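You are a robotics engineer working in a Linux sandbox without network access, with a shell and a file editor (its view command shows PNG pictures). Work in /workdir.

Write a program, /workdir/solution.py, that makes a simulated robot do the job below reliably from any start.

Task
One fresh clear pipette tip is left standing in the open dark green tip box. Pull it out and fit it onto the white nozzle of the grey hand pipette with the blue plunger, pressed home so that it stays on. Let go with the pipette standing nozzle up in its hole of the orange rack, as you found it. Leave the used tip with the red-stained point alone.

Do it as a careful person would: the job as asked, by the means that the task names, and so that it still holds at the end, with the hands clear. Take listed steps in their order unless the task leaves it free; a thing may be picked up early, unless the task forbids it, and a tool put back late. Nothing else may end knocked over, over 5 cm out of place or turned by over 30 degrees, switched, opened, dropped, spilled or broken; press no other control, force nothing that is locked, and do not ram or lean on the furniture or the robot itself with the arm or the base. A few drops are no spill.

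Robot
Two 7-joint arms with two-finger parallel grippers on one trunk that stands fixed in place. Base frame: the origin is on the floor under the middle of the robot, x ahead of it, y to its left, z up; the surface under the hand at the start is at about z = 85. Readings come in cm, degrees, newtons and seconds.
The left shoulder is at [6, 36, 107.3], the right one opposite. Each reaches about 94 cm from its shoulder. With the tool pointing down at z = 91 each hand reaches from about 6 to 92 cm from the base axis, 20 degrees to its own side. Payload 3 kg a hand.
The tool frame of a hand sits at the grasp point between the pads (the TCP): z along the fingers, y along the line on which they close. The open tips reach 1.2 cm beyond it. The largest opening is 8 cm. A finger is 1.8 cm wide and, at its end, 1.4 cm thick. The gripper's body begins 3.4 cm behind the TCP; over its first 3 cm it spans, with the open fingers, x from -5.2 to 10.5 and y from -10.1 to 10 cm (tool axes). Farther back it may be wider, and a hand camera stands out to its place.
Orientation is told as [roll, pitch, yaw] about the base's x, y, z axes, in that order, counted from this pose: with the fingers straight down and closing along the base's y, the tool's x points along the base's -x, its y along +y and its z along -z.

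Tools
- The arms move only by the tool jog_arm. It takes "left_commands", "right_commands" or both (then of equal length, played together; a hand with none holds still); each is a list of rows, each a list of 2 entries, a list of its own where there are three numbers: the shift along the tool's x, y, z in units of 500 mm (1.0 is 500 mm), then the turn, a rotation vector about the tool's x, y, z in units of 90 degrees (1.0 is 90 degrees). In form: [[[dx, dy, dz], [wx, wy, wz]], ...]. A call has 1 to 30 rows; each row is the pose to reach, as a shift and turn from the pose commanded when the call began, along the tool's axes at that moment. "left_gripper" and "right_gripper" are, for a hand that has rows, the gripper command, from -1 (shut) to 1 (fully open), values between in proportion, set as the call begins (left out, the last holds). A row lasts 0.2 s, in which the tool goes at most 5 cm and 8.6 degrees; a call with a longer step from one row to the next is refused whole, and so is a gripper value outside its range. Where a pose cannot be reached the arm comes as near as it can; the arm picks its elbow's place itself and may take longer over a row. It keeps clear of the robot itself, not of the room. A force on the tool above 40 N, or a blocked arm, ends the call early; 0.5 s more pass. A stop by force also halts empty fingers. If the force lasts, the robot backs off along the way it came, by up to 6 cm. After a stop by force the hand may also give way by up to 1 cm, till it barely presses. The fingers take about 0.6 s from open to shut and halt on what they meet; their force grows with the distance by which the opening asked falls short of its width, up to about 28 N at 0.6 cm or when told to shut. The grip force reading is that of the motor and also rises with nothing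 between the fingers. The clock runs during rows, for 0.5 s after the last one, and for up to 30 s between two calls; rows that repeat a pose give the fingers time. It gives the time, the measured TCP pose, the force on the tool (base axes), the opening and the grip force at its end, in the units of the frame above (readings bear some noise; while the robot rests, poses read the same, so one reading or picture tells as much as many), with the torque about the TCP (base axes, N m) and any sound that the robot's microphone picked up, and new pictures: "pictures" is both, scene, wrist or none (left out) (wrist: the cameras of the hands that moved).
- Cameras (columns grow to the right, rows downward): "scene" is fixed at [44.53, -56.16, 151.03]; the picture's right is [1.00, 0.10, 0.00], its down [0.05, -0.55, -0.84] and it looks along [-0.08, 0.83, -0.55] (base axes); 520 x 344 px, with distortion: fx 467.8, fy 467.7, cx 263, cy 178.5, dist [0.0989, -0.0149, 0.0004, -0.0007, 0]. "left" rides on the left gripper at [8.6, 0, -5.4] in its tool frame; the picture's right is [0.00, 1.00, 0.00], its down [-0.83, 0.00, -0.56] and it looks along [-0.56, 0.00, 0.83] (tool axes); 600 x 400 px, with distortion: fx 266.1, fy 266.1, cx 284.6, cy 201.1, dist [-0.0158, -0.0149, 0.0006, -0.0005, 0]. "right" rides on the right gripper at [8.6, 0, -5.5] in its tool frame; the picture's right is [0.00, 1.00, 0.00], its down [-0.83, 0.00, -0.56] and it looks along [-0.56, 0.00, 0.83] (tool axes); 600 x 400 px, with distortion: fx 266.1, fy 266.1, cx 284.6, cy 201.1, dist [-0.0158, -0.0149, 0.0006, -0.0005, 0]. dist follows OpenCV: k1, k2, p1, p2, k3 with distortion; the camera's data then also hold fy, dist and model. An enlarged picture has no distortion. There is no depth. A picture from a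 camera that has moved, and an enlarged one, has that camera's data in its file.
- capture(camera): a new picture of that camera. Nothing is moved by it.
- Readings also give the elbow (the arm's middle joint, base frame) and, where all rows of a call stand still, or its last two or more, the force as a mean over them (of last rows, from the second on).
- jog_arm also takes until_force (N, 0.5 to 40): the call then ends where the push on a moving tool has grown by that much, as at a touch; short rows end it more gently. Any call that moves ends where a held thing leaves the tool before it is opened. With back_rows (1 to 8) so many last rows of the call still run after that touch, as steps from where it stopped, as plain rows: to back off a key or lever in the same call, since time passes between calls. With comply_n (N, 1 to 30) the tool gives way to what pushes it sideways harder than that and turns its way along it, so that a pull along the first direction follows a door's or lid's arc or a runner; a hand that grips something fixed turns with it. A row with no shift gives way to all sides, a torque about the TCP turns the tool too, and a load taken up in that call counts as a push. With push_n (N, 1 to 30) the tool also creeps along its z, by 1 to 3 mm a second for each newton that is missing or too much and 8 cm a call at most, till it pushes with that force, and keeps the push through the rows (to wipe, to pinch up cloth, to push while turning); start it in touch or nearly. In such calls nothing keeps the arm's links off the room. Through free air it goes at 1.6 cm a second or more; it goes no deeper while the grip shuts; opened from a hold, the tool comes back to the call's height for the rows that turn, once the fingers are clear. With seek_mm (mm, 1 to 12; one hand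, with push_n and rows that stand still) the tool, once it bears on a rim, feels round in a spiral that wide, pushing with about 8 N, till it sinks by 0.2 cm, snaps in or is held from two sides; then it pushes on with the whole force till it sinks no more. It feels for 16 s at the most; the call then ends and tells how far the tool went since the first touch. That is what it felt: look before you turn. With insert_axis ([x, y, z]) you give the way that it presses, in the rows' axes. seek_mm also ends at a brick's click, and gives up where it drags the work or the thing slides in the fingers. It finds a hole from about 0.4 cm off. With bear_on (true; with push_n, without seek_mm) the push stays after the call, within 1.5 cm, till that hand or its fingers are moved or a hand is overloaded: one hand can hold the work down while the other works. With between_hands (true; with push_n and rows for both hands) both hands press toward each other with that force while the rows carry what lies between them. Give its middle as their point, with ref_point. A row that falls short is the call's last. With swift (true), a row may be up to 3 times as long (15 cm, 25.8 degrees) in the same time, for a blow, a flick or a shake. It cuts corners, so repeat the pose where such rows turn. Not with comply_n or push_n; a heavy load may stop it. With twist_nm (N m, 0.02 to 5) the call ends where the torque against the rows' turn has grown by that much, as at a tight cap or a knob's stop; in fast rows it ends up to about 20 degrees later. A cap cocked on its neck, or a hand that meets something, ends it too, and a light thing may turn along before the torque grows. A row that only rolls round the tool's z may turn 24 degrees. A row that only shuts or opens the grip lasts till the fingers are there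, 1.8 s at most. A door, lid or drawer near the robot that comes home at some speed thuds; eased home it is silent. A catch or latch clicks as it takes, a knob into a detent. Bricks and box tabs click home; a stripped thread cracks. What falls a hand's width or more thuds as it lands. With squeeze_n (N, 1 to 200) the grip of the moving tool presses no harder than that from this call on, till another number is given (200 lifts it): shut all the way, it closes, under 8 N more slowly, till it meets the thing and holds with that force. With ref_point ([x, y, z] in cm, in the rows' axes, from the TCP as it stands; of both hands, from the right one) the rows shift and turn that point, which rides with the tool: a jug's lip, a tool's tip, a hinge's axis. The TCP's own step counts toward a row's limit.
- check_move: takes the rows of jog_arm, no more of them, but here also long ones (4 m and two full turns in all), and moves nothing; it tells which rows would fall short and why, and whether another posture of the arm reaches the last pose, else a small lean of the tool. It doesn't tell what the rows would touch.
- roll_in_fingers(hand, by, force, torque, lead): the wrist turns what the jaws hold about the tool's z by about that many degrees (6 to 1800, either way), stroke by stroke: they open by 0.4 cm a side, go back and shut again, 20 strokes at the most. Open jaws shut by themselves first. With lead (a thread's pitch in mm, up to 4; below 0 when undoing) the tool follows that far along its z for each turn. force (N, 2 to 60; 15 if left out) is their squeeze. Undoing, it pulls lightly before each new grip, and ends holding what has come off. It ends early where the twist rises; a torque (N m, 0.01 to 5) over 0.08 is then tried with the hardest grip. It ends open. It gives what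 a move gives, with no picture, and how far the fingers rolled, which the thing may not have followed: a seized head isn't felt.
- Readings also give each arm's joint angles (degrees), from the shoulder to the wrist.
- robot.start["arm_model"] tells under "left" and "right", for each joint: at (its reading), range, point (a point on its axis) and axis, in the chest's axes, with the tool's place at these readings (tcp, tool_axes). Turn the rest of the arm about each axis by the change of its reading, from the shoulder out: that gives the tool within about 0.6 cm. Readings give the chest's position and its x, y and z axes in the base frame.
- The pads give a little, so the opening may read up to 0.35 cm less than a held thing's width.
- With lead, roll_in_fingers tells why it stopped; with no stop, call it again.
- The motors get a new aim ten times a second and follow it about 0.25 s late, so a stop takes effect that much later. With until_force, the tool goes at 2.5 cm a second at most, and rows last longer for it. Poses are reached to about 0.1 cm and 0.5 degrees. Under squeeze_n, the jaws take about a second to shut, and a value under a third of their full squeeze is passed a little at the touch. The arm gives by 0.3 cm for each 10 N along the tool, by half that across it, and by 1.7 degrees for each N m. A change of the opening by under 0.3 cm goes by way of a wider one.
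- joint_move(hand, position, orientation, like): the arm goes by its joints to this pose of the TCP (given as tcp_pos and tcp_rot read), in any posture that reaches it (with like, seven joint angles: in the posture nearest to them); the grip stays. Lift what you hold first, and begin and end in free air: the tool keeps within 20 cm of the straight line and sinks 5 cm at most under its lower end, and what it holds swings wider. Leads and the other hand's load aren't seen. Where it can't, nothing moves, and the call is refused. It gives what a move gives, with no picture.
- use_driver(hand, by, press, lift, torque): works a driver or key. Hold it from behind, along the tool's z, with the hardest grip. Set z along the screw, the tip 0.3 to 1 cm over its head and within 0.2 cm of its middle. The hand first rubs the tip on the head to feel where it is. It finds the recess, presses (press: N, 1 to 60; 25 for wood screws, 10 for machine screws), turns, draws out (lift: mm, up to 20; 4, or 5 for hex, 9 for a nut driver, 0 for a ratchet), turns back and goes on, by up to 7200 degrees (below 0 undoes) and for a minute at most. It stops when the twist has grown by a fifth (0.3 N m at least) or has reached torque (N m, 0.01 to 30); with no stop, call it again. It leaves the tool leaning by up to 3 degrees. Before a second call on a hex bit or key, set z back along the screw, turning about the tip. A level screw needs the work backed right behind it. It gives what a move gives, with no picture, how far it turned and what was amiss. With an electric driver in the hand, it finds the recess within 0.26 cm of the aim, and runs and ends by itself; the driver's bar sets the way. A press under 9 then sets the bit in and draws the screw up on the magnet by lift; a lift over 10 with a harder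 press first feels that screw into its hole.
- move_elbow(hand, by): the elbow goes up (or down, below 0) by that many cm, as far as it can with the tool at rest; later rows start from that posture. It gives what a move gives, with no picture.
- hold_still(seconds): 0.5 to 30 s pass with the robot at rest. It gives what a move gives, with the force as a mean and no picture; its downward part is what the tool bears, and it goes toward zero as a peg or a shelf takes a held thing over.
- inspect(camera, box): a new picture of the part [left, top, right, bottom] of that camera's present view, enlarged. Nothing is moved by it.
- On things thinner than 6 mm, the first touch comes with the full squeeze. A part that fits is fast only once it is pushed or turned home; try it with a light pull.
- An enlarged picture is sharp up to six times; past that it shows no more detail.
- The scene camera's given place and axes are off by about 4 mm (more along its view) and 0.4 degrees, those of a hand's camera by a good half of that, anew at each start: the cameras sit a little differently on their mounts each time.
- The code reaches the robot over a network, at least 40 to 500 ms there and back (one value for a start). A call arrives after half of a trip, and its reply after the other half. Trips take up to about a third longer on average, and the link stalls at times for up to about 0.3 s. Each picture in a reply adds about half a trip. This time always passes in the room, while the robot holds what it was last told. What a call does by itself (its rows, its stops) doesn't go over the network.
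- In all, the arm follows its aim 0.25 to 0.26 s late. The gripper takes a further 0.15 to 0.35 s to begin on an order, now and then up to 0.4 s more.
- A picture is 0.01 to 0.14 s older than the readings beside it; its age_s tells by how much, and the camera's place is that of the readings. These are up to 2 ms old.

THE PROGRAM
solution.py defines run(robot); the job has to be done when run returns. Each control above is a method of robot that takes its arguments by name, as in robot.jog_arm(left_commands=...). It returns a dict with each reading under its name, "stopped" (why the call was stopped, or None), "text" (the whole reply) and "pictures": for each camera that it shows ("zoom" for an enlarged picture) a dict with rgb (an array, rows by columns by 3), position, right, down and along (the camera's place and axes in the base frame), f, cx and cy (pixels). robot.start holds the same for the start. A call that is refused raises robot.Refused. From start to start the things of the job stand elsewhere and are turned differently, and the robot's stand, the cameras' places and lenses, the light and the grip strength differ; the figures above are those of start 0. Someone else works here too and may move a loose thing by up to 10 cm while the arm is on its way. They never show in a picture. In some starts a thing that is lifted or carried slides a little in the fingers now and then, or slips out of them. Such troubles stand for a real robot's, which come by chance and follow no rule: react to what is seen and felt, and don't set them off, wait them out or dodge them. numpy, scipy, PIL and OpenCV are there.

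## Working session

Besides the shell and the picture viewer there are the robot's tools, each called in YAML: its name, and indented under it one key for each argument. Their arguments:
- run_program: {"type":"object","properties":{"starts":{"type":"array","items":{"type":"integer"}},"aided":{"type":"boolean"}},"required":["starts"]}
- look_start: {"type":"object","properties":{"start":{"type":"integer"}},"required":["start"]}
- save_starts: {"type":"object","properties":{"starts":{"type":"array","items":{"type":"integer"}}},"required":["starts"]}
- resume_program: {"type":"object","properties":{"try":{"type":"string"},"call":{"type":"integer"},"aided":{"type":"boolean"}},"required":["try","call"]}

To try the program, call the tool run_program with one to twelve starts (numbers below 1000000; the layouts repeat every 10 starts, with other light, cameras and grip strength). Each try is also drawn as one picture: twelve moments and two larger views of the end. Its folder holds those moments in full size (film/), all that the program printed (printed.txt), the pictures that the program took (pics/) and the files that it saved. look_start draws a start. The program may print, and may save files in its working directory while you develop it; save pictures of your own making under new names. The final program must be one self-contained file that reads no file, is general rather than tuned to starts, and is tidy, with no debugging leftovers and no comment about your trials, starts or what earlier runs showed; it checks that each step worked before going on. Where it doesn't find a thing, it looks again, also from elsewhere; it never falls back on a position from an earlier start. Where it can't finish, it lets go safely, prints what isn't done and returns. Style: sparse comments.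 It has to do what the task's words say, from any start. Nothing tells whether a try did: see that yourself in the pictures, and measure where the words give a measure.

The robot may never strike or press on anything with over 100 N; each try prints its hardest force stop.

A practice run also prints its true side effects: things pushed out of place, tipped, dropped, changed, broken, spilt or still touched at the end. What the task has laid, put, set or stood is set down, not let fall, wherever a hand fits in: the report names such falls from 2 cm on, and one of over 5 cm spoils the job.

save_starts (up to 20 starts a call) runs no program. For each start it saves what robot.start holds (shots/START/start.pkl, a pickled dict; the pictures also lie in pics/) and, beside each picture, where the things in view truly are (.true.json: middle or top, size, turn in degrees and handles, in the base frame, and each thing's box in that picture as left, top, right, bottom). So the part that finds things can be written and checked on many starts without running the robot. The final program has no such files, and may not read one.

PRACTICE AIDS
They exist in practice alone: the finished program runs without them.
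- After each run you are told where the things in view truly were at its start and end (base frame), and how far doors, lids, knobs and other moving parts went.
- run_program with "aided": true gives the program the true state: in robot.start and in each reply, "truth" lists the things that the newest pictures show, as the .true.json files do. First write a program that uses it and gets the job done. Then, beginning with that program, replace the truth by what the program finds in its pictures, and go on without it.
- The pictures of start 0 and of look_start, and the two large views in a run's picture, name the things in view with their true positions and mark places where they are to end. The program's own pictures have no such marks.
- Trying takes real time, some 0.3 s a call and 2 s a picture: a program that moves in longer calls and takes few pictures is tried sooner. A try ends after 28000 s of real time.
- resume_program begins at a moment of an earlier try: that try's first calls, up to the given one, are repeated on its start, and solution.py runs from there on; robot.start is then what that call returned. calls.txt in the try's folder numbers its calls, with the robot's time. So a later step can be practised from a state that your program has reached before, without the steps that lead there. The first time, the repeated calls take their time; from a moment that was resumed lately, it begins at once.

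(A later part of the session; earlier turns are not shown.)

run_program:
  starts: [0,1,2,3,4,5,6,7,8,9,12,15]
  aided: true

```text
start 0: the program ran to its end; ended at 15 s after 14 calls; force stops 0; side effects: none; picture: runs/009_start0/film.png
truly, at the start (base frame, cm): hand pipette middle [46.0, -1.6, 96.7], turned -90.0 degrees; glass vial middle [67.0, -11.6, 94.3], turned -110.0 degrees; glass vial middle [67.0, -13.2, 94.3], turned -73.0 degrees; glass vial middle [67.0, -16.4, 94.3], turned -99.0 degrees; glass vial middle [69.1, -11.6, 94.3], turned -107.0 degrees; glass vial middle [69.1, -13.2, 94.3], turned -70.0 degrees; fresh pipette tip middle [62.2, 23.0, 91.2], turned -90.0 degrees; glass vial middle [67.0, -21.3, 94.3], turned -88.0 degrees; glass vial middle [71.1, -11.6, 94.3], turned -104.0 degrees; glass vial middle [71.1, -13.2, 94.3], turned -67.0 degrees; glass vial middle [69.1, -21.3, 94.3], turned -85.0 degrees; tube rack middle [46.0, -10.0, 87.7], turned -90.0 degrees; glass vial middle [73.2, -13.2, 94.3], turned -64.0 degrees; vial rack middle [70.1, -18.5, 93.0], turned -90.0 degrees; glass vial middle [67.0, -26.1, 94.3], turned -77.0 degrees; carboy cap middle [75.5, 46.7, 103.4], turned -90.0 degrees
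truly, at the end (base frame, cm): hand pipette middle [46.0, -1.6, 96.7], turned -90.0 degrees; tube rack middle [46.0, -10.0, 87.7], turned -90.0 degrees; fresh pipette tip middle [62.2, 23.0, 91.2], turned -90.0 degrees; carboy cap middle [75.5, 46.7, 103.4], turned -90.0 degrees; pipette plunger middle [46.0, -1.6, 85.7], slid to -0.0 (shut 0.0, open 1.4); dispensing stand middle [46.0, 47.5, 98.0], turned -90.0 degrees; tip box middle [64.6, 28.2, 89.5], turned -90.0 degrees; glass vial middle [67.0, -11.6, 94.3], turned -110.0 degrees; glass vial middle [67.0, -13.2, 94.3], turned -73.0 degrees; glass vial middle [67.0, -14.8, 94.3], turned -86.0 degrees; glass vial middle [67.0, -16.4, 94.3], turned -99.0 degrees; tip box lid middle [73.5, 28.2, 96.7], turned to 110.0 degrees (shut 0.0, open 115.0); glass vial middle [67.0, -18.0, 94.3], turned -62.0 degrees; glass vial middle [67.0, -19.7, 94.3], turned -75.0 degrees; glass vial middle [67.0, -21.3, 94.3], turned -88.0 degrees; glass vial middle [69.1, -11.6, 94.3], turned -107.0 degrees
truly, parts that move: tip box lid turns from 0 (shut) to 115 (open) degrees: 110 at the start, 110 to 110 on the way, 110 at the end; pipette plunger slides from 0 (shut) to 14 (open) mm: -0 at the start, -0 to -0 on the way, -0 at the end
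go right t 3.2 [42.17, -9.65, 128.79] [-0.1, -8.1, 47.2] F [-0.2, -0.3, -0.1] [0.0, 0.01, -0.04] w 0.35 0.2 q [31.5, -23.8, 3.0, 113.4, 2.9, 82.5, -13.0] None
go right t 5.2 [37.18, -5.02, 128.7] [-0.1, -8.1, 47.1] F [-0.1, 0.3, 0.1] [0.03, 0.0, 0.02] w 0.35 0.1 q [33.6, -25.6, 8.3, 114.8, 4.3, 82.5, -6.0] None
go right t 7.2 [42.68, -5.71, 131.86] [-0.1, -8.1, 47.1] F [0.8, -0.3, -0.3] [0.0, 0.01, 0.02] w 0.35 0.1 q [31.8, -17.7, 5.9, 103.1, 3.0, 86.5, -9.6] None
go right t 9.0 [47.8, -8.85, 132.81] [-0.1, -8.1, 47.1] F [0.2, -0.5, 0.1] [0.03, 0.0, -0.02] w 0.35 0.1 q [29.4, -13.1, 2.3, 97.1, 2.6, 88.0, -15.3] None
go right t 10.8 [46.04, -13.1, 128.65] [-0.1, -8.1, 47.1] F [0.3, 0.6, 0.0] [0.01, 0.02, 0.01] w 0.35 0.1 q [28.3, -21.3, 0.4, 111.4, 2.6, 82.2, -18.7] None
go right t 12.8 [41.69, -15.47, 124.62] [-0.1, -8.1, 47.1] F [0.5, -0.4, -0.4] [-0.02, -0.01, -0.01] w 0.35 0.1 q [28.1, -31.1, 0.5, 125.4, 2.8, 77.9, -18.9] None
go right t 14.5 [38.14, -10.35, 125.73] [-0.1, -8.1, 47.1] F [0.1, -0.5, 0.6] [0.01, 0.01, 0.02] w 0.35 0.0 q [30.1, -31.3, 5.9, 123.8, 4.7, 79.4, -12.3] None

start 1: the program ran to its end; ended at 14 s after 14 calls; force stops 0; side effects: none; picture: runs/009_start1/film.png
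truly, at the start (base frame, cm): hand pipette middle [46.0, -1.6, 96.7], turned -90.0 degrees; glass vial middle [67.0, -22.9, 94.3], turned -101.0 degrees; glass vial middle [67.0, -14.8, 94.3], turned -86.0 degrees; glass vial middle [67.0, -24.5, 94.3], turned -64.0 degrees; glass vial middle [67.0, -26.1, 94.3], turned -77.0 degrees; glass vial middle [67.0, -11.6, 94.3], turned -110.0 degrees; vial rack middle [70.1, -18.5, 93.0], turned -90.0 degrees; sample pot cap middle [61.9, -34.6, 90.1], turned -90.0 degrees; glass bottle middle [71.4, -32.7, 92.1], turned -86.0 degrees; used pipette tip middle [56.7, -25.7, 85.3], turned -160.0 degrees; sample pot middle [61.9, -34.6, 87.7], turned -90.0 degrees; tube rack middle [46.0, -10.0, 87.7], turned -90.0 degrees; fresh pipette tip middle [62.2, 23.0, 91.2], turned -90.0 degrees
truly, at the end (base frame, cm): hand pipette middle [46.0, -1.6, 96.7], turned -90.0 degrees; tube rack middle [46.0, -10.0, 87.7], turned -90.0 degrees; glass vial middle [67.0, -14.8, 94.3], turned -86.0 degrees; glass vial middle [67.0, -16.4, 94.3], turned -99.0 degrees; glass vial middle [67.0, -18.0, 94.3], turned -62.0 degrees; glass vial middle [67.0, -19.7, 94.3], turned -75.0 degrees; glass vial middle [67.0, -21.3, 94.3], turned -88.0 degrees; fresh pipette tip middle [62.2, 23.0, 91.2], turned -90.0 degrees; glass vial middle [67.0, -22.9, 94.3], turned -101.0 degrees; glass vial middle [69.1, -18.0, 94.3], turned -109.0 degrees
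go right t 3.3 [42.46, -9.85, 128.9] [0.0, -8.1, 47.2] F [0.1, -0.6, 0.5] [0.01, 0.0, 0.0] w 0.26 0.0 q [21.8, -23.9, 10.1, 112.9, 6.3, 82.9, -16.4] None
go right t 5.2 [37.19, -5.06, 128.75] [0.0, -8.1, 47.2] F [-0.5, 1.0, -0.4] [0.01, -0.03, -0.02] w 0.26 0.1 q [24.2, -26.4, 15.2, 114.6, 8.0, 83.0, -9.3] None
go right t 7.2 [42.6, -5.65, 131.56] [0.0, -8.1, 47.2] F [0.9, 0.0, 0.5] [0.0, 0.04, -0.01] w 0.26 0.0 q [22.3, -18.4, 13.4, 103.7, 5.9, 86.3, -11.8] None
go right t 8.9 [47.62, -8.72, 132.71] [0.0, -8.1, 47.2] F [0.2, -1.1, 0.3] [0.02, -0.01, 0.0] w 0.26 0.1 q [20.1, -13.4, 10.2, 97.4, 4.7, 88.0, -16.8] None
go right t 10.6 [45.76, -13.16, 128.75] [0.0, -8.1, 47.2] F [-0.4, -0.1, 0.2] [-0.01, -0.03, -0.02] w 0.26 0.0 q [19.2, -21.9, 7.5, 111.5, 5.7, 82.7, -21.2] None
go right t 12.6 [41.67, -15.3, 124.68] [0.0, -8.1, 47.2] F [-0.1, 0.2, -0.2] [0.03, 0.0, -0.01] w 0.26 0.1 q [19.7, -31.2, 6.9, 125.2, 6.7, 78.3, -22.2] None
go right t 14.3 [38.26, -10.48, 125.97] [0.0, -8.1, 47.2] F [0.3, 0.3, 0.5] [0.05, -0.01, 0.01] w 0.26 0.1 q [21.7, -31.8, 11.7, 123.3, 8.4, 80.2, -16.0] None

start 2: the program ran to its end; ended at 12 s after 14 calls; force stops 0; side effects: none; picture: runs/009_start2/film.png
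truly, at the start (base frame, cm): hand pipette middle [66.8, -26.6, 96.7], turned -135.0 degrees; tube rack middle [60.8, -32.5, 87.7], turned -135.0 degrees; glass vial middle [68.9, -54.2, 94.3], turned -120.0 degrees; glass vial middle [67.7, -55.3, 94.3], turned -133.0 degrees; glass vial middle [70.0, -53.1, 94.3], turned -107.0 degrees; glass vial middle [66.6, -56.5, 94.3], turned -146.0 degrees; glass vial middle [71.2, -51.9, 94.3], turned -144.0 degrees; glass vial middle [72.3, -50.8, 94.3], turned -131.0 degrees; glass vial middle [73.5, -49.6, 94.3], turned -118.0 degrees; glass vial middle [70.3, -55.6, 94.3], turned -117.0 degrees; glass vial middle [69.2, -56.8, 94.3], turned -130.0 degrees; glass vial middle [71.5, -54.5, 94.3], turned -154.0 degrees
truly, at the end (base frame, cm): hand pipette middle [66.8, -26.6, 96.7], turned -135.0 degrees; tube rack middle [60.8, -32.5, 87.7], turned -135.0 degrees; glass vial middle [73.5, -49.6, 94.3], turned -118.0 degrees; glass vial middle [72.3, -50.8, 94.3], turned -131.0 degrees; glass vial middle [71.2, -51.9, 94.3], turned -144.0 degrees; glass vial middle [70.0, -53.1, 94.3], turned -107.0 degrees; pipette plunger middle [66.8, -26.6, 85.7], slid to -0.0 (shut 0.0, open 1.4); glass vial middle [68.9, -54.2, 94.3], turned -120.0 degrees; glass vial middle [67.7, -55.3, 94.3], turned -133.0 degrees; glass vial middle [66.6, -56.5, 94.3], turned -146.0 degrees; glass vial middle [74.9, -51.1, 94.3], turned -115.0 degrees; glass vial middle [76.0, -49.9, 94.3], turned -152.0 degrees; glass vial middle [73.8, -52.2, 94.3], turned -128.0 degrees; glass vial middle [72.6, -53.4, 94.3], turned -141.0 degrees; glass vial middle [65.4, -57.6, 94.3], turned -109.0 degrees; glass vial middle [71.5, -54.5, 94.3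], turned -154.0 degrees
truly, parts that move: pipette plunger slides from 0 (shut) to 14 (open) mm: -0 at the start, -0 to -0 on the way, -0 at the end
go right t 1.9 [58.2, -32.43, 128.95] [0.1, -7.9, 5.5] F [-0.2, -0.2, -0.5] [0.0, 0.03, 0.0] w 0.32 0.0 q [5.7, -10.4, -1.6, 100.3, 0.0, 82.3, -1.5] None
go right t 3.7 [57.4, -25.33, 128.79] [0.1, -7.9, 5.5] F [0.1, 0.1, 0.5] [0.03, -0.03, 0.0] w 0.32 0.0 q [8.6, -10.2, 3.1, 100.2, -0.2, 82.1, 6.2] None
go right t 5.4 [61.06, -29.59, 131.69] [0.1, -7.9, 5.5] F [0.9, -0.1, 0.1] [0.0, 0.01, -0.01] w 0.32 0.0 q [6.4, -3.4, 0.3, 88.3, -0.1, 87.2, 1.2] None
go right t 7.0 [62.8, -35.46, 132.81] [0.1, -7.9, 5.5] F [0.1, 0.7, 0.2] [-0.01, 0.02, 0.0] w 0.32 0.1 q [3.3, 0.0, -3.0, 82.4, 0.8, 89.7, -5.2] None
go right t 8.6 [58.64, -37.44, 128.78] [0.1, -7.9, 5.5] F [-0.2, 0.8, -0.7] [-0.02, 0.0, -0.01] w 0.32 0.1 q [2.4, -9.9, -3.9, 99.9, 0.4, 82.1, -7.0] None
go right t 10.3 [54.02, -36.29, 124.64] [0.1, -7.9, 5.5] F [-0.7, 0.3, 0.7] [-0.03, 0.01, 0.02] w 0.32 0.1 q [2.7, -19.2, -2.9, 115.3, -0.1, 76.0, -5.5] None
go right t 11.9 [54.74, -30.33, 125.81] [0.1, -7.9, 5.5] F [-1.0, 0.1, -0.3] [0.01, 0.01, 0.0] w 0.32 0.1 q [4.9, -17.1, 1.5, 111.7, 0.4, 77.6, 0.8] None

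start 3: the program ran to its end; ended at 13 s after 14 calls; force stops 0; side effects: none; picture: runs/009_start3/film.png
truly, at the start (base frame, cm): hand pipette middle [46.0, -1.6, 96.7], turned -90.0 degrees; glass vial middle [67.0, -18.0, 94.3], turned -62.0 degrees; glass vial middle [67.0, -19.7, 94.3], turned -75.0 degrees; glass vial middle [67.0, -16.4, 94.3], turned -99.0 degrees; glass vial middle [67.0, -21.3, 94.3], turned -88.0 degrees; glass vial middle [67.0, -14.8, 94.3], turned -86.0 degrees; glass vial middle [67.0, -13.2, 94.3], turned -73.0 degrees; glass vial middle [67.0, -24.5, 94.3], turned -64.0 degrees; glass vial middle [69.1, -18.0, 94.3], turned -109.0 degrees; glass vial middle [69.1, -19.7, 94.3], turned -72.0 degrees; glass vial middle [69.1, -16.4, 94.3], turned -96.0 degrees; glass vial middle [69.1, -21.3, 94.3], turned -85.0 degrees; glass vial middle [69.1, -14.8, 94.3], turned -83.0 degrees; glass vial middle [67.0, -11.6, 94.3], turned -110.0 degrees; glass vial middle [67.0, -26.1, 94.3], turned -77.0 degrees; glass vial middle [69.1, -13.2, 94.3], turned -70.0 degrees
truly, at the end (base frame, cm): hand pipette middle [46.0, -1.6, 96.7], turned -90.0 degrees; fresh pipette tip middle [62.2, 23.0, 91.2], turned -90.0 degrees; tube rack middle [46.0, -10.0, 87.7], turned -90.0 degrees; tip box middle [64.6, 28.2, 89.5], turned -90.0 degrees; carboy cap middle [75.5, 46.7, 103.4], turned -90.0 degrees; tip box lid middle [73.5, 28.2, 96.7], turned to 110.0 degrees (shut 0.0, open 115.0); dispensing stand middle [46.0, 47.5, 98.0], turned -90.0 degrees; glass vial middle [67.0, -11.6, 94.3], turned -110.0 degrees; glass vial middle [67.0, -13.2, 94.3], turned -73.0 degrees; glass vial middle [67.0, -14.8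, 94.3], turned -86.0 degrees; glass vial middle [67.0, -16.4, 94.3], turned -99.0 degrees; glass vial middle [67.0, -18.0, 94.3], turned -62.0 degrees; glass vial middle [67.0, -19.7, 94.3], turned -75.0 degrees; glass vial middle [67.0, -21.3, 94.3], turned -88.0 degrees; glass vial middle [69.1, -11.6, 94.3], turned -107.0 degrees; glass vial middle [69.1, -13.2, 94.3], turned -70.0 degrees
truly, parts that move: tip box lid turns from 0 (shut) to 115 (open) degrees: 110 at the start, 110 to 110 on the way, 110 at the end
go right t 2.6 [42.1, -9.81, 128.74] [0.0, -8.1, 47.4] F [0.4, -0.2, -0.2] [-0.01, 0.0, 0.0] w 0.34 0.1 q [22.2, -24.4, 9.9, 113.5, 6.3, 82.9, -16.3] None
go right t 4.3 [37.07, -4.95, 128.8] [0.0, -8.0, 47.4] F [-0.2, -0.2, -0.8] [0.01, 0.0, -0.01] w 0.34 0.1 q [24.6, -26.3, 15.1, 114.4, 7.9, 83.2, -9.1] None
go right t 6.0 [42.66, -5.69, 131.66] [0.0, -8.0, 47.4] F [0.9, -0.3, -0.1] [0.01, 0.03, 0.02] w 0.34 0.0 q [22.6, -18.2, 13.1, 103.4, 5.8, 86.5, -12.0] None
go right t 7.7 [47.9, -8.77, 132.77] [0.0, -8.0, 47.4] F [-0.3, 0.6, -0.8] [0.05, 0.0, 0.02] w 0.34 0.1 q [20.4, -12.9, 9.9, 96.7, 4.6, 88.3, -17.0] None
go right t 9.3 [45.93, -13.08, 128.65] [0.0, -8.0, 47.3] F [0.5, -0.7, 0.2] [-0.05, -0.05, -0.02] w 0.34 0.0 q [19.6, -21.6, 7.2, 111.3, 5.6, 82.6, -21.2] None
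go right t 11.0 [41.74, -15.31, 124.59] [0.0, -8.0, 47.4] F [0.9, 0.1, 0.1] [0.01, 0.06, -0.01] w 0.34 0.0 q [20.0, -31.1, 6.7, 125.2, 6.5, 78.3, -22.3] None
go right t 12.7 [38.17, -10.38, 125.83] [0.0, -8.0, 47.4] F [0.1, 0.7, 0.3] [0.02, -0.01, 0.01] w 0.34 0.0 q [22.0, -31.8, 11.6, 123.5, 8.3, 80.1, -15.9] None

start 4: the program ran to its end; ended at 16 s after 14 calls; force stops 0; side effects: none; picture: runs/009_start4/film.png
truly, at the start (base frame, cm): hand pipette middle [46.0, -1.6, 96.7], turned -90.0 degrees; glass vial middle [67.0, -21.3, 94.3], turned -88.0 degrees; glass vial middle [67.0, -19.7, 94.3], turned -75.0 degrees; glass vial middle [67.0, -22.9, 94.3], turned -101.0 degrees; glass vial middle [67.0, -18.0, 94.3], turned -62.0 degrees; glass vial middle [67.0, -24.5, 94.3], turned -64.0 degrees; glass vial middle [67.0, -16.4, 94.3], turned -99.0 degrees; glass vial middle [67.0, -26.1, 94.3], turned -77.0 degrees; glass vial middle [69.1, -21.3, 94.3], turned -85.0 degrees; glass vial middle [69.1, -19.7, 94.3], turned -72.0 degrees; glass vial middle [67.0, -14.8, 94.3], turned -86.0 degrees; glass vial middle [69.1, -18.0, 94.3], turned -109.0 degrees; glass vial middle [69.1, -16.4, 94.3], turned -96.0 degrees; glass vial middle [67.0, -13.2, 94.3], turned -73.0 degrees; glass vial middle [69.1, -14.8, 94.3], turned -83.0 degrees; glass vial middle [71.1, -21.3, 94.3], turned -82.0 degrees
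truly, at the end (base frame, cm): hand pipette middle [46.0, -1.6, 96.7], turned -90.0 degrees; fresh pipette tip middle [62.2, 23.0, 91.2], turned -90.0 degrees; tube rack middle [46.0, -10.0, 87.7], turned -90.0 degrees; pipette plunger middle [46.0, -1.6, 85.7], slid to -0.0 (shut 0.0, open 1.4); glass vial middle [67.0, -13.2, 94.3], turned -73.0 degrees; glass vial middle [67.0, -14.8, 94.3], turned -86.0 degrees; glass vial middle [67.0, -16.4, 94.3], turned -99.0 degrees; tip box middle [64.6, 28.2, 89.5], turned -90.0 degrees; glass vial middle [67.0, -18.0, 94.3], turned -62.0 degrees; glass vial middle [67.0, -19.7, 94.3], turned -75.0 degrees; dispensing stand middle [46.0, 47.5, 98.0], turned -90.0 degrees; glass vial middle [67.0, -21.3, 94.3], turned -88.0 degrees; glass vial middle [69.1, -14.8, 94.3], turned -83.0 degrees; glass vial middle [67.0, -22.9, 94.3], turned -101.0 degrees; glass vial middle [69.1, -16.4, 94.3], turned -96.0 degrees; glass vial middle [69.1, -18.0, 94.3], turned -109.0 degrees
truly, parts that move: pipette plunger slides from 0 (shut) to 14 (open) mm: -0 at the start, -0 to -0 on the way, -0 at the end
go right t 3.5 [42.15, -9.53, 128.76] [0.0, -8.0, 47.4] F [0.2, 0.2, -0.9] [0.01, -0.02, 0.0] w 0.36 0.2 q [21.4, -24.1, 10.7, 113.1, 6.6, 82.9, -16.2] None
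go right t 5.6 [37.07, -5.04, 128.8] [0.0, -8.0, 47.4] F [0.6, 0.3, -0.1] [0.0, -0.02, -0.02] w 0.36 0.0 q [23.8, -26.5, 15.6, 114.5, 8.2, 83.3, -9.5] None
go right t 7.7 [42.47, -5.74, 131.64] [0.0, -8.0, 47.4] F [-0.2, 0.1, 0.4] [-0.01, -0.01, -0.01] w 0.36 0.1 q [21.8, -18.5, 13.7, 103.6, 6.0, 86.6, -12.1] None
go right t 9.6 [48.09, -8.83, 132.83] [0.0, -8.0, 47.4] F [-0.5, -0.8, 0.2] [-0.01, -0.03, 0.01] w 0.36 0.1 q [19.5, -12.6, 10.5, 96.4, 4.7, 88.5, -17.3] None
go right t 11.4 [46.11, -12.96, 128.71] [0.0, -8.0, 47.3] F [-0.7, 0.1, -0.4] [0.01, -0.01, -0.02] w 0.36 0.1 q [18.7, -21.2, 7.9, 110.8, 5.8, 82.7, -21.4] None
go right t 13.5 [41.82, -15.36, 124.64] [0.0, -8.0, 47.3] F [0.7, -0.2, 0.3] [0.01, 0.0, 0.02] w 0.36 0.1 q [19.2, -31.0, 7.2, 125.0, 6.8, 78.4, -22.7] None
go right t 15.4 [38.21, -10.33, 125.72] [0.0, -8.0, 47.4] F [0.1, 0.3, 0.1] [0.0, -0.01, 0.0] w 0.36 0.1 q [21.3, -31.7, 12.2, 123.5, 8.6, 80.0, -16.1] None

start 5: the program ran to its end; ended at 15 s after 14 calls; force stops 0; side effects: none; picture: runs/009_start5/film.png
truly, at the start (base frame, cm): hand pipette middle [66.8, -26.6, 96.7], turned -135.0 degrees; glass vial middle [67.7, -55.3, 94.3], turned -133.0 degrees; tube rack middle [60.8, -32.5, 87.7], turned -135.0 degrees; glass vial middle [68.9, -54.2, 94.3], turned -120.0 degrees; glass vial middle [66.6, -56.5, 94.3], turned -146.0 degrees; glass vial middle [65.4, -57.6, 94.3], turned -109.0 degrees; glass vial middle [64.3, -58.8, 94.3], turned -122.0 degrees; glass vial middle [71.5, -54.5, 94.3], turned -154.0 degrees; sample pot cap middle [54.7, -61.1, 90.1], turned -135.0 degrees; glass vial middle [71.8, -57.1, 94.3], turned -114.0 degrees; vial rack middle [71.8, -55.6, 93.0], turned -135.0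 degrees; used pipette tip middle [57.3, -51.2, 85.3], turned 155.0 degrees
truly, at the end (base frame, cm): hand pipette middle [66.8, -26.6, 96.7], turned -135.0 degrees; tube rack middle [60.8, -32.5, 87.7], turned -135.0 degrees; glass vial middle [71.2, -51.9, 94.3], turned -144.0 degrees; glass vial middle [70.0, -53.1, 94.3], turned -107.0 degrees; pipette plunger middle [66.8, -26.6, 85.7], slid to -0.0 (shut 0.0, open 1.4); glass vial middle [68.9, -54.2, 94.3], turned -120.0 degrees; glass vial middle [67.7, -55.3, 94.3], turned -133.0 degrees; glass vial middle [66.6, -56.5, 94.3], turned -146.0 degrees; glass vial middle [73.8, -52.2, 94.3], turned -128.0 degrees; glass vial middle [72.6, -53.4, 94.3], turned -141.0 degrees; glass vial middle [65.4, -57.6, 94.3], turned -109.0 degrees; glass vial middle [71.5, -54.5, 94.3], turned -154.0 degrees; glass vial middle [70.3, -55.6, 94.3], turned -117.0 degrees; glass vial middle [64.3, -58.8, 94.3], turned -122.0 degrees; glass vial middle [69.2, -56.8, 94.3], turned -130.0 degrees; glass vial middle [72.9, -55.9, 94.3], turned -151.0 degrees
truly, parts that move: pipette plunger slides from 0 (shut) to 14 (open) mm: -0 at the start, -0 to -0 on the way, -0 at the end
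go right t 3.1 [58.06, -32.26, 128.73] [-0.2, -7.9, 5.9] F [-0.2, -0.9, 0.4] [0.0, 0.0, -0.01] w 0.21 0.0 q [4.6, -10.7, -0.5, 100.9, 0.0, 81.9, -1.7] None
go right t 5.2 [57.33, -25.27, 128.72] [-0.2, -7.9, 5.8] F [0.1, 0.1, -0.1] [0.02, 0.04, 0.04] w 0.21 0.0 q [7.5, -10.3, 4.1, 100.4, -0.2, 82.0, 5.8] None
go right t 7.4 [61.14, -29.58, 131.68] [-0.2, -7.9, 5.8] F [0.0, -0.3, 0.0] [-0.01, -0.04, 0.01] w 0.21 0.1 q [5.3, -3.3, 1.4, 88.2, -0.2, 87.2, 0.9] None
go right t 9.3 [63.07, -35.44, 132.96] [-0.2, -7.9, 5.8] F [-0.2, -0.2, 0.6] [-0.02, -0.02, 0.03] w 0.21 0.0 q [2.2, 0.6, -1.9, 81.4, 0.6, 90.0, -5.4] None
go right t 11.1 [58.66, -37.33, 128.76] [-0.2, -8.0, 5.8] F [-0.1, 0.4, -0.7] [0.01, 0.01, 0.04] w 0.21 0.1 q [1.4, -9.9, -2.8, 99.9, 0.3, 82.0, -7.2] None
go right t 13.3 [54.12, -36.36, 124.88] [-0.2, -8.0, 5.8] F [0.2, 1.0, 0.6] [-0.02, 0.0, 0.04] w 0.21 0.0 q [1.7, -19.0, -2.0, 114.9, 0.0, 76.2, -6.1] None
go right t 15.1 [54.74, -30.28, 125.9] [-0.1, -8.0, 5.7] F [-0.7, -0.6, -0.2] [-0.05, -0.01, 0.02] w 0.21 0.0 q [3.9, -17.2, 2.4, 111.6, 0.6, 77.6, 0.5] None

start 6: the program ran to its end; ended at 17 s after 14 calls; force stops 0; side effects: none; picture: runs/009_start6/film.png
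truly, at the start (base frame, cm): hand pipette middle [46.0, -1.6, 96.7], turned -90.0 degrees; glass vial middle [67.0, -22.9, 94.3], turned -101.0 degrees; glass vial middle [67.0, -26.1, 94.3], turned -77.0 degrees; glass vial middle [71.1, -13.2, 94.3], turned -67.0 degrees; glass vial middle [71.1, -16.4, 94.3], turned -93.0 degrees; glass vial middle [71.1, -19.7, 94.3], turned -69.0 degrees; vial rack middle [70.1, -18.5, 93.0], turned -90.0 degrees; glass vial middle [71.1, -21.3, 94.3], turned -82.0 degrees; glass vial middle [73.2, -16.4, 94.3], turned -90.0 degrees; glass vial middle [73.2, -18.0, 94.3], turned -103.0 degrees; fresh pipette tip middle [62.2, 23.0, 91.2], turned -90.0 degrees; tube rack middle [46.0, -10.0, 87.7], turned -90.0 degrees; glass vial middle [73.2, -19.7, 94.3], turned -66.0 degrees; sample pot cap middle [61.9, -34.6, 90.1], turned -90.0 degrees; used pipette tip middle [56.7, -25.7, 85.3], turned -160.0 degrees; tip box middle [64.6, 28.2, 89.5], turned -90.0 degrees
truly, at the end (base frame, cm): hand pipette middle [46.0, -1.6, 96.7], turned -90.0 degrees; tube rack middle [46.0, -10.0, 87.7], turned -90.0 degrees; fresh pipette tip middle [62.2, 23.0, 91.2], turned -90.0 degrees; glass vial middle [67.0, -13.2, 94.3], turned -73.0 degrees; glass vial middle [67.0, -16.4, 94.3], turned -99.0 degrees; glass vial middle [67.0, -18.0, 94.3], turned -62.0 degrees; glass vial middle [67.0, -19.7, 94.3], turned -75.0 degrees; glass vial middle [67.0, -21.3, 94.3], turned -88.0 degrees; tip box middle [64.6, 28.2, 89.5], turned -90.0 degrees; glass vial middle [69.1, -14.8, 94.3], turned -83.0 degrees; glass vial middle [67.0, -22.9, 94.3], turned -101.0 degrees; glass vial middle [69.1, -18.0, 94.3], turned -109.0 degrees
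go right t 3.9 [42.13, -9.58, 128.87] [-0.1, -8.0, 47.3] F [0.0, -0.2, 0.1] [0.01, 0.01, 0.0] w 0.34 0.0 q [27.1, -23.8, 6.4, 113.0, 4.5, 82.9, -14.4] None
go right t 6.2 [37.07, -4.93, 128.89] [-0.1, -8.0, 47.3] F [-0.5, -0.3, 0.4] [-0.02, 0.0, -0.02] w 0.34 0.2 q [29.3, -25.7, 11.7, 114.2, 6.0, 83.1, -7.4] None
go right t 8.5 [42.69, -5.64, 131.57] [-0.1, -8.0, 47.3] F [0.6, 0.1, -0.2] [-0.01, 0.01, 0.0] w 0.34 0.1 q [27.4, -17.8, 9.4, 103.4, 4.3, 86.3, -10.7] None
go right t 10.4 [48.04, -8.73, 132.71] [-0.1, -7.9, 47.3] F [-0.7, 0.2, -0.5] [-0.03, -0.02, -0.01] w 0.34 0.0 q [25.1, -12.5, 6.0, 96.7, 3.5, 88.2, -16.2] None
go right t 12.3 [45.86, -13.03, 128.93] [-0.1, -8.0, 47.3] F [0.6, -0.2, -0.5] [-0.03, -0.01, 0.02] w 0.34 0.1 q [24.1, -21.4, 3.8, 110.9, 4.0, 82.9, -19.8] None
go right t 14.6 [41.77, -15.21, 124.44] [-0.1, -8.0, 47.3] F [0.3, 0.4, 0.2] [0.01, -0.01, 0.02] w 0.34 0.0 q [24.2, -30.7, 3.6, 125.3, 4.6, 77.9, -20.5] None
go right t 16.4 [38.31, -10.2, 125.87] [-0.1, -8.0, 47.3] F [-0.5, -1.0, -0.6] [0.02, -0.03, 0.0] w 0.34 0.0 q [26.2, -31.0, 8.7, 123.1, 6.3, 79.9, -14.0] None

start 7: the program ran to its end; ended at 17 s after 14 calls; force stops 0; side effects: none; picture: runs/009_start7/film.png
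truly, at the start (base frame, cm): hand pipette middle [46.0, -1.6, 96.7], turned -90.0 degrees; glass vial middle [67.0, -13.2, 94.3], turned -73.0 degrees; glass vial middle [67.0, -14.8, 94.3], turned -86.0 degrees; glass vial middle [67.0, -11.5, 94.3], turned -110.0 degrees; glass vial middle [67.0, -19.6, 94.3], turned -75.0 degrees; glass vial middle [69.1, -13.2, 94.3], turned -70.0 degrees; glass vial middle [69.1, -14.8, 94.3], turned -83.0 degrees; glass vial middle [69.1, -16.4, 94.3], turned -96.0 degrees; glass vial middle [67.0, -21.3, 94.3], turned -88.0 degrees; glass vial middle [69.1, -18.0, 94.3], turned -109.0 degrees; glass vial middle [69.1, -19.6, 94.3], turned -72.0 degrees; glass vial middle [71.1, -13.2, 94.3], turned -67.0 degrees; glass vial middle [71.1, -14.8, 94.3], turned -80.0 degrees; glass vial middle [71.1, -11.5, 94.3], turned -104.0 degrees; glass vial middle [71.1, -16.4, 94.3], turned -93.0 degrees; glass vial middle [67.0, -24.5, 94.3], turned -64.0 degrees
truly, at the end (base frame, cm): hand pipette middle [46.0, -1.6, 96.7], turned -90.0 degrees; tube rack middle [46.0, -10.0, 87.7], turned -90.0 degrees; fresh pipette tip middle [62.2, 23.0, 91.2], turned -90.0 degrees; glass vial middle [67.0, -11.5, 94.3], turned -110.0 degrees; glass vial middle [67.0, -13.2, 94.3], turned -73.0 degrees; glass vial middle [67.0, -14.8, 94.3], turned -86.0 degrees; glass vial middle [67.0, -18.0, 94.3], turned -62.0 degrees; glass vial middle [67.0, -19.6, 94.3], turned -75.0 degrees; glass vial middle [67.0, -21.3, 94.3], turned -88.0 degrees; glass vial middle [69.1, -13.2, 94.3], turned -70.0 degrees; glass vial middle [69.1, -14.8, 94.3], turned -83.0 degrees; glass vial middle [67.0, -22.9, 94.3], turned -101.0 degrees; glass vial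 middle [69.1, -16.4, 94.3], turned -96.0 degrees; glass vial middle [69.1, -18.0, 94.3], turned -109.0 degrees
go right t 4.0 [42.19, -9.63, 128.73] [0.0, -8.0, 47.4] F [0.5, -0.4, 0.1] [0.03, 0.0, 0.01] w 0.22 0.1 q [26.7, -23.8, 6.6, 113.3, 4.7, 82.7, -14.7] None
go right t 6.3 [36.95, -4.96, 128.66] [0.0, -8.0, 47.3] F [0.9, 0.6, -0.7] [0.02, 0.02, -0.03] w 0.22 0.0 q [29.0, -26.1, 11.9, 114.9, 6.2, 82.8, -7.6] None
go right t 8.6 [42.64, -5.67, 131.58] [0.0, -8.0, 47.3] F [-0.6, 0.1, -0.8] [0.0, -0.01, 0.02] w 0.22 0.0 q [27.0, -18.0, 9.7, 103.6, 4.5, 86.3, -10.9] None
go right t 10.6 [47.86, -8.81, 132.87] [0.0, -8.0, 47.3] F [0.4, 0.2, -0.6] [0.0, 0.03, -0.01] w 0.22 0.0 q [24.7, -12.8, 6.2, 96.7, 3.6, 88.4, -16.3] None
go right t 12.5 [45.9, -13.04, 128.77] [0.0, -8.0, 47.3] F [-0.5, -0.6, 0.1] [0.0, 0.03, 0.01] w 0.22 0.0 q [23.7, -21.4, 4.0, 111.1, 4.2, 82.7, -20.0] None
go right t 14.9 [41.76, -15.38, 124.71] [0.0, -8.0, 47.3] F [0.1, -0.4, 0.6] [0.01, 0.01, -0.01] w 0.22 0.1 q [23.9, -30.9, 3.7, 125.0, 4.7, 78.3, -20.8] None
go right t 16.8 [38.34, -10.28, 125.84] [0.0, -8.0, 47.3] F [0.9, 0.0, -0.4] [-0.02, -0.01, 0.01] w 0.22 0.1 q [25.9, -31.1, 8.9, 123.2, 6.5, 79.8, -14.3] None

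start 8: the program ran to its end; ended at 15 s after 14 calls; force stops 0; side effects: none; picture: runs/009_start8/film.png
truly, at the start (base frame, cm): hand pipette middle [66.8, -26.6, 96.7], turned -135.0 degrees; tube rack middle [60.8, -32.5, 87.7], turned -135.0 degrees; glass vial middle [66.6, -56.5, 94.3], turned -146.0 degrees; glass vial middle [65.4, -57.6, 94.3], turned -109.0 degrees
truly, at the end (base frame, cm): hand pipette middle [66.8, -26.6, 96.7], turned -135.0 degrees; tube rack middle [60.8, -32.5, 87.7], turned -135.0 degrees; glass vial middle [71.2, -51.9, 94.3], turned -144.0 degrees; glass vial middle [70.0, -53.1, 94.3], turned -107.0 degrees; glass vial middle [68.9, -54.2, 94.3], turned -120.0 degrees; glass vial middle [67.7, -55.3, 94.3], turned -133.0 degrees; glass vial middle [66.6, -56.5, 94.3], turned -146.0 degrees; glass vial middle [73.8, -52.2, 94.3], turned -128.0 degrees; glass vial middle [72.6, -53.4, 94.3], turned -141.0 degrees; glass vial middle [65.4, -57.6, 94.3], turned -109.0 degrees; glass vial middle [71.5, -54.5, 94.3], turned -154.0 degrees; glass vial middle [70.3, -55.6, 94.3], turned -117.0 degrees; glass vial middle [64.3, -58.8, 94.3], turned -122.0 degrees; glass vial middle [69.2, -56.8, 94.3], turned -130.0 degrees; glass vial middle [75.2, -53.7, 94.3], turned -125.0 degrees; glass vial middle [74.1, -54.8, 94.3], turned -138.0 degrees
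go right t 3.1 [57.99, -32.53, 128.64] [-0.1, -7.8, 5.6] F [0.5, 0.2, 0.9] [0.0, 0.01, 0.0] w 0.35 0.0 q [1.4, -10.9, 2.0, 101.1, 0.6, 81.9, -2.1] None
go right t 5.2 [57.32, -25.5, 128.57] [-0.1, -7.8, 5.6] F [-0.3, -0.5, 0.5] [0.0, -0.01, 0.01] w 0.35 0.0 q [4.4, -10.5, 6.6, 100.7, 0.4, 81.9, 5.4] None
go right t 7.4 [61.02, -29.59, 131.53] [-0.1, -7.8, 5.5] F [-0.5, -0.1, -0.6] [0.0, -0.02, -0.01] w 0.35 0.0 q [2.4, -3.5, 4.1, 88.6, 0.0, 87.1, 1.0] None
go right t 9.2 [62.96, -35.45, 132.65] [-0.1, -7.8, 5.6] F [-0.1, -0.1, -0.8] [-0.02, 0.01, 0.01] w 0.35 0.0 q [-0.5, 0.3, 0.9, 82.3, 0.6, 89.6, -5.2] None
go right t 11.0 [58.53, -37.17, 128.57] [-0.1, -7.8, 5.5] F [-0.1, -0.9, 0.1] [-0.01, 0.03, 0.01] w 0.35 0.0 q [-1.4, -10.1, -0.2, 100.4, 0.9, 81.9, -7.2] None
go right t 13.2 [53.85, -36.0, 124.57] [-0.1, -7.8, 5.5] F [-0.4, 0.5, 0.4] [-0.02, -0.01, -0.03] w 0.35 0.0 q [-0.9, -19.5, 0.5, 115.7, 0.9, 76.0, -6.1] None
go right t 15.0 [54.79, -30.06, 125.84] [-0.1, -7.8, 5.5] F [0.8, 0.7, -0.4] [-0.02, 0.01, 0.03] w 0.35 0.0 q [1.3, -17.0, 4.8, 111.4, 1.3, 77.7, 0.3] None

start 9: the program ran to its end; ended at 21 s after 14 calls; force stops 0; side effects: none; picture: runs/009_start9/film.png
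truly, at the start (base frame, cm): hand pipette middle [46.0, -1.6, 96.7], turned -90.0 degrees; glass vial middle [67.0, -16.4, 94.3], turned -99.0 degrees; glass vial middle [67.0, -18.0, 94.3], turned -62.0 degrees; glass vial middle [67.0, -19.6, 94.3], turned -75.0 degrees; glass vial middle [67.0, -21.3, 94.3], turned -88.0 degrees; glass vial middle [67.0, -22.9, 94.3], turned -101.0 degrees; glass vial middle [69.1, -18.0, 94.3], turned -109.0 degrees; glass vial middle [69.1, -14.8, 94.3], turned -83.0 degrees; glass vial middle [67.0, -26.1, 94.3], turned -77.0 degrees; glass vial middle [69.1, -19.6, 94.3], turned -72.0 degrees; glass vial middle [69.1, -13.2, 94.3], turned -70.0 degrees; tube rack middle [46.0, -10.0, 87.7], turned -90.0 degrees; glass vial middle [71.1, -16.4, 94.3], turned -93.0 degrees; glass vial middle [71.1, -18.0, 94.3], turned -106.0 degrees; glass vial middle [71.1, -14.8, 94.3], turned -80.0 degrees; glass vial middle [71.1, -19.6, 94.3], turned -69.0 degrees
truly, at the end (base frame, cm): hand pipette middle [46.0, -1.6, 96.7], turned -90.0 degrees; tube rack middle [46.0, -10.0, 87.7], turned -90.0 degrees; fresh pipette tip middle [62.2, 23.0, 91.2], turned -90.0 degrees; carboy cap middle [75.4, 46.7, 103.4], turned -90.0 degrees; glass vial middle [67.0, -16.4, 94.3], turned -99.0 degrees; glass vial middle [67.0, -18.0, 94.3], turned -62.0 degrees; glass vial middle [67.0, -19.6, 94.3], turned -75.0 degrees; glass vial middle [67.0, -21.3, 94.3], turned -88.0 degrees; glass vial middle [69.1, -13.2, 94.3], turned -70.0 degrees; glass vial middle [67.0, -22.9, 94.3], turned -101.0 degrees; glass vial middle [69.1, -16.4, 94.3], turned -96.0 degrees; glass vial middle [69.1, -18.0, 94.3], turned -109.0 degrees
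go right t 5.2 [42.22, -9.61, 128.59] [0.0, -8.2, 47.4] F [-0.6, -0.3, 0.1] [-0.01, -0.01, -0.01] w 0.39 0.0 q [23.0, -24.2, 9.4, 113.6, 6.1, 82.4, -15.9] None
go right t 8.0 [37.12, -4.8, 128.71] [0.0, -8.2, 47.4] F [-0.8, 0.7, -0.1] [-0.03, 0.03, 0.05] w 0.39 0.1 q [25.3, -26.2, 14.6, 114.6, 7.7, 82.8, -8.8] None
go right t 10.8 [42.64, -5.73, 131.7] [0.0, -8.2, 47.4] F [-0.2, -0.4, 0.1] [0.02, 0.03, 0.0] w 0.39 0.0 q [23.3, -18.3, 12.5, 103.6, 5.6, 86.3, -11.9] None
go right t 13.0 [47.96, -8.68, 132.62] [0.0, -8.2, 47.4] F [0.3, 0.2, 0.5] [-0.03, 0.04, 0.01] w 0.39 0.1 q [21.2, -12.9, 9.3, 97.0, 4.5, 87.9, -16.9] None
go right t 15.2 [45.8, -13.17, 128.66] [0.0, -8.2, 47.4] F [0.2, -0.5, -0.3] [-0.01, 0.02, -0.03] w 0.39 0.1 q [20.2, -21.9, 6.6, 111.7, 5.4, 82.4, -21.2] None
go right t 18.2 [41.64, -15.28, 124.53] [0.0, -8.2, 47.4] F [0.6, 0.4, -0.6] [-0.01, 0.03, 0.0] w 0.39 0.0 q [20.7, -31.3, 6.2, 125.5, 6.3, 78.0, -22.1] None
go right t 20.4 [38.13, -10.5, 125.79] [0.0, -8.2, 47.4] F [0.2, -0.6, 0.2] [0.01, -0.03, -0.03] w 0.39 0.1 q [22.7, -32.0, 11.0, 123.8, 8.1, 79.9, -15.8] None

start 12: the program ran to its end; ended at 16 s after 14 calls; force stops 0; side effects: none; picture: runs/009_start12/film.png
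truly, at the start (base frame, cm): hand pipette middle [66.8, -26.6, 96.7], turned -135.0 degrees; tube rack middle [60.8, -32.5, 87.7], turned -135.0 degrees; sample pot cap middle [54.7, -61.1, 90.1], turned -135.0 degrees
truly, at the end (base frame, cm): hand pipette middle [66.8, -26.6, 96.7], turned -135.0 degrees; tube rack middle [60.8, -32.5, 87.7], turned -135.0 degrees; glass vial middle [73.5, -49.6, 94.3], turned -118.0 degrees; glass vial middle [74.6, -48.5, 94.3], turned -155.0 degrees; glass vial middle [72.3, -50.8, 94.3], turned -131.0 degrees; glass vial middle [71.2, -51.9, 94.3], turned -144.0 degrees; glass vial middle [70.0, -53.1, 94.3], turned -107.0 degrees; pipette plunger middle [66.8, -26.6, 85.7], slid to -0.0 (shut 0.0, open 1.4); glass vial middle [68.9, -54.2, 94.3], turned -120.0 degrees; glass vial middle [67.7, -55.3, 94.3], turned -133.0 degrees; glass vial middle [66.6, -56.5, 94.3], turned -146.0 degrees; glass vial middle [74.9, -51.1, 94.3], turned -115.0 degrees; glass vial middle [76.0, -49.9, 94.3], turned -152.0 degrees; glass vial middle [73.8, -52.2, 94.3], turned -128.0 degrees; glass vial middle [72.6, -53.4, 94.3], turned -141.0 degrees; glass vial middle [65.4, -57.6, 94.3], turned -109.0 degrees
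truly, parts that move: pipette plunger slides from 0 (shut) to 14 (open) mm: -0 at the start, -0 to -0 on the way, -0 at the end
go right t 3.4 [58.2, -32.37, 128.83] [0.0, -8.0, 5.6] F [-0.1, 0.1, 0.6] [0.0, -0.02, -0.05] w 0.39 0.0 q [4.8, -10.5, -0.8, 100.5, 0.0, 82.0, -1.6] None
go right t 5.5 [57.4, -25.44, 128.76] [-0.1, -8.0, 5.6] F [-0.7, -0.3, 0.8] [0.02, -0.01, 0.02] w 0.39 0.1 q [7.7, -10.2, 3.8, 100.3, -0.2, 82.0, 5.9] None
go right t 7.7 [61.06, -29.58, 131.69] [0.0, -7.9, 5.6] F [0.4, 0.4, 0.0] [-0.04, 0.01, 0.04] w 0.39 0.0 q [5.5, -3.5, 1.1, 88.4, -0.1, 87.1, 1.1] None
go right t 9.6 [62.92, -35.4, 132.8] [0.0, -7.9, 5.6] F [-0.2, -0.5, 0.0] [0.03, 0.0, -0.02] w 0.39 0.1 q [2.5, 0.3, -2.1, 82.2, 0.7, 89.7, -5.2] None
go right t 11.4 [58.57, -37.3, 128.75] [0.0, -8.0, 5.6] F [0.1, -0.1, -0.1] [0.02, 0.0, -0.01] w 0.39 0.1 q [1.6, -10.0, -3.0, 100.1, 0.4, 82.0, -7.0] None
go right t 13.7 [53.89, -36.26, 124.74] [0.0, -8.0, 5.6] F [-0.1, -1.1, 0.1] [-0.01, 0.02, 0.03] w 0.39 0.0 q [1.9, -19.4, -2.1, 115.4, 0.0, 76.0, -5.7] None
go right t 15.5 [54.75, -30.21, 125.85] [0.0, -8.0, 5.6] F [0.5, -0.1, 0.4] [0.03, 0.01, -0.01] w 0.39 0.0 q [4.2, -17.1, 2.3, 111.7, 0.5, 77.5, 0.7] None

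start 15: the program ran to its end; ended at 14 s after 14 calls; force stops 0; side effects: none; picture: runs/009_start15/film.png
truly, at the start (base frame, cm): hand pipette middle [66.8, -26.6, 96.7], turned -135.0 degrees; sample pot cap middle [54.7, -61.1, 90.1], turned -135.0 degrees; vial rack middle [71.8, -55.6, 93.0], turned -135.0 degrees; sample pot middle [54.7, -61.1, 87.7], turned -135.0 degrees
truly, at the end (base frame, cm): hand pipette middle [66.8, -26.6, 96.7], turned -135.0 degrees; tube rack middle [60.8, -32.5, 87.7], turned -135.0 degrees; glass vial middle [74.6, -48.5, 94.3], turned -155.0 degrees; glass vial middle [72.3, -50.8, 94.3], turned -131.0 degrees; glass vial middle [71.2, -51.9, 94.3], turned -144.0 degrees; glass vial middle [70.0, -53.1, 94.3], turned -107.0 degrees; glass vial middle [68.9, -54.2, 94.3], turned -120.0 degrees; pipette plunger middle [66.8, -26.6, 85.7], slid to -0.0 (shut 0.0, open 1.4); glass vial middle [67.7, -55.3, 94.3], turned -133.0 degrees; glass vial middle [66.6, -56.5, 94.3], turned -146.0 degrees; glass vial middle [72.6, -53.4, 94.3], turned -141.0 degrees; glass vial middle [65.4, -57.6, 94.3], turned -109.0 degrees; glass vial middle [70.3, -55.6, 94.3], turned -117.0 degrees; glass vial middle [64.3, -58.8, 94.3], turned -122.0 degrees; glass vial middle [69.2, -56.8, 94.3], turned -130.0 degrees; vial rack middle [71.8, -55.6, 93.0], turned -135.0 degrees
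truly, parts that move: pipette plunger slides from 0 (shut) to 14 (open) mm: -0 at the start, -0 to -0 on the way, -0 at the end
go right t 2.8 [58.01, -32.27, 128.54] [-0.1, -8.1, 5.6] F [-0.9, -0.1, 0.3] [0.04, -0.05, -0.03] w 0.35 0.1 q [-4.2, -11.2, 7.2, 101.6, 1.7, 81.4, -2.7] None
go right t 4.7 [57.56, -25.35, 128.7] [-0.1, -8.1, 5.6] F [0.3, -0.1, -0.1] [0.01, -0.01, 0.0] w 0.35 0.1 q [-1.2, -10.3, 11.7, 100.3, 1.3, 81.8, 4.8] None
go right t 6.7 [61.1, -29.75, 131.64] [-0.1, -8.1, 5.6] F [-0.5, 0.2, 0.7] [-0.06, 0.02, 0.04] w 0.35 0.1 q [-3.1, -3.6, 9.2, 88.6, 0.4, 86.9, 0.6] None
go right t 8.4 [62.99, -35.35, 132.78] [-0.1, -8.1, 5.6] F [-0.1, 0.0, -0.1] [0.01, -0.01, 0.01] w 0.35 0.1 q [-5.7, 0.2, 6.2, 82.3, 0.6, 89.4, -5.1] None
go right t 10.1 [58.52, -37.35, 128.52] [-0.1, -8.1, 5.5] F [0.3, 1.3, -0.4] [0.01, -0.01, -0.03] w 0.35 0.0 q [-6.9, -10.4, 4.5, 100.8, 1.9, 81.5, -8.1] None
go right t 12.1 [53.87, -36.45, 124.39] [-0.1, -8.1, 5.5] F [-1.1, 0.0, -0.5] [-0.03, 0.0, 0.04] w 0.35 0.1 q [-6.3, -19.7, 4.6, 116.2, 2.6, 75.4, -7.9] None
go right t 13.8 [54.93, -30.52, 125.86] [-0.1, -8.1, 5.6] F [-0.9, 0.3, -0.4] [0.0, 0.01, -0.02] w 0.35 0.0 q [-4.1, -17.2, 8.9, 111.5, 2.7, 77.4, -1.4] None
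```

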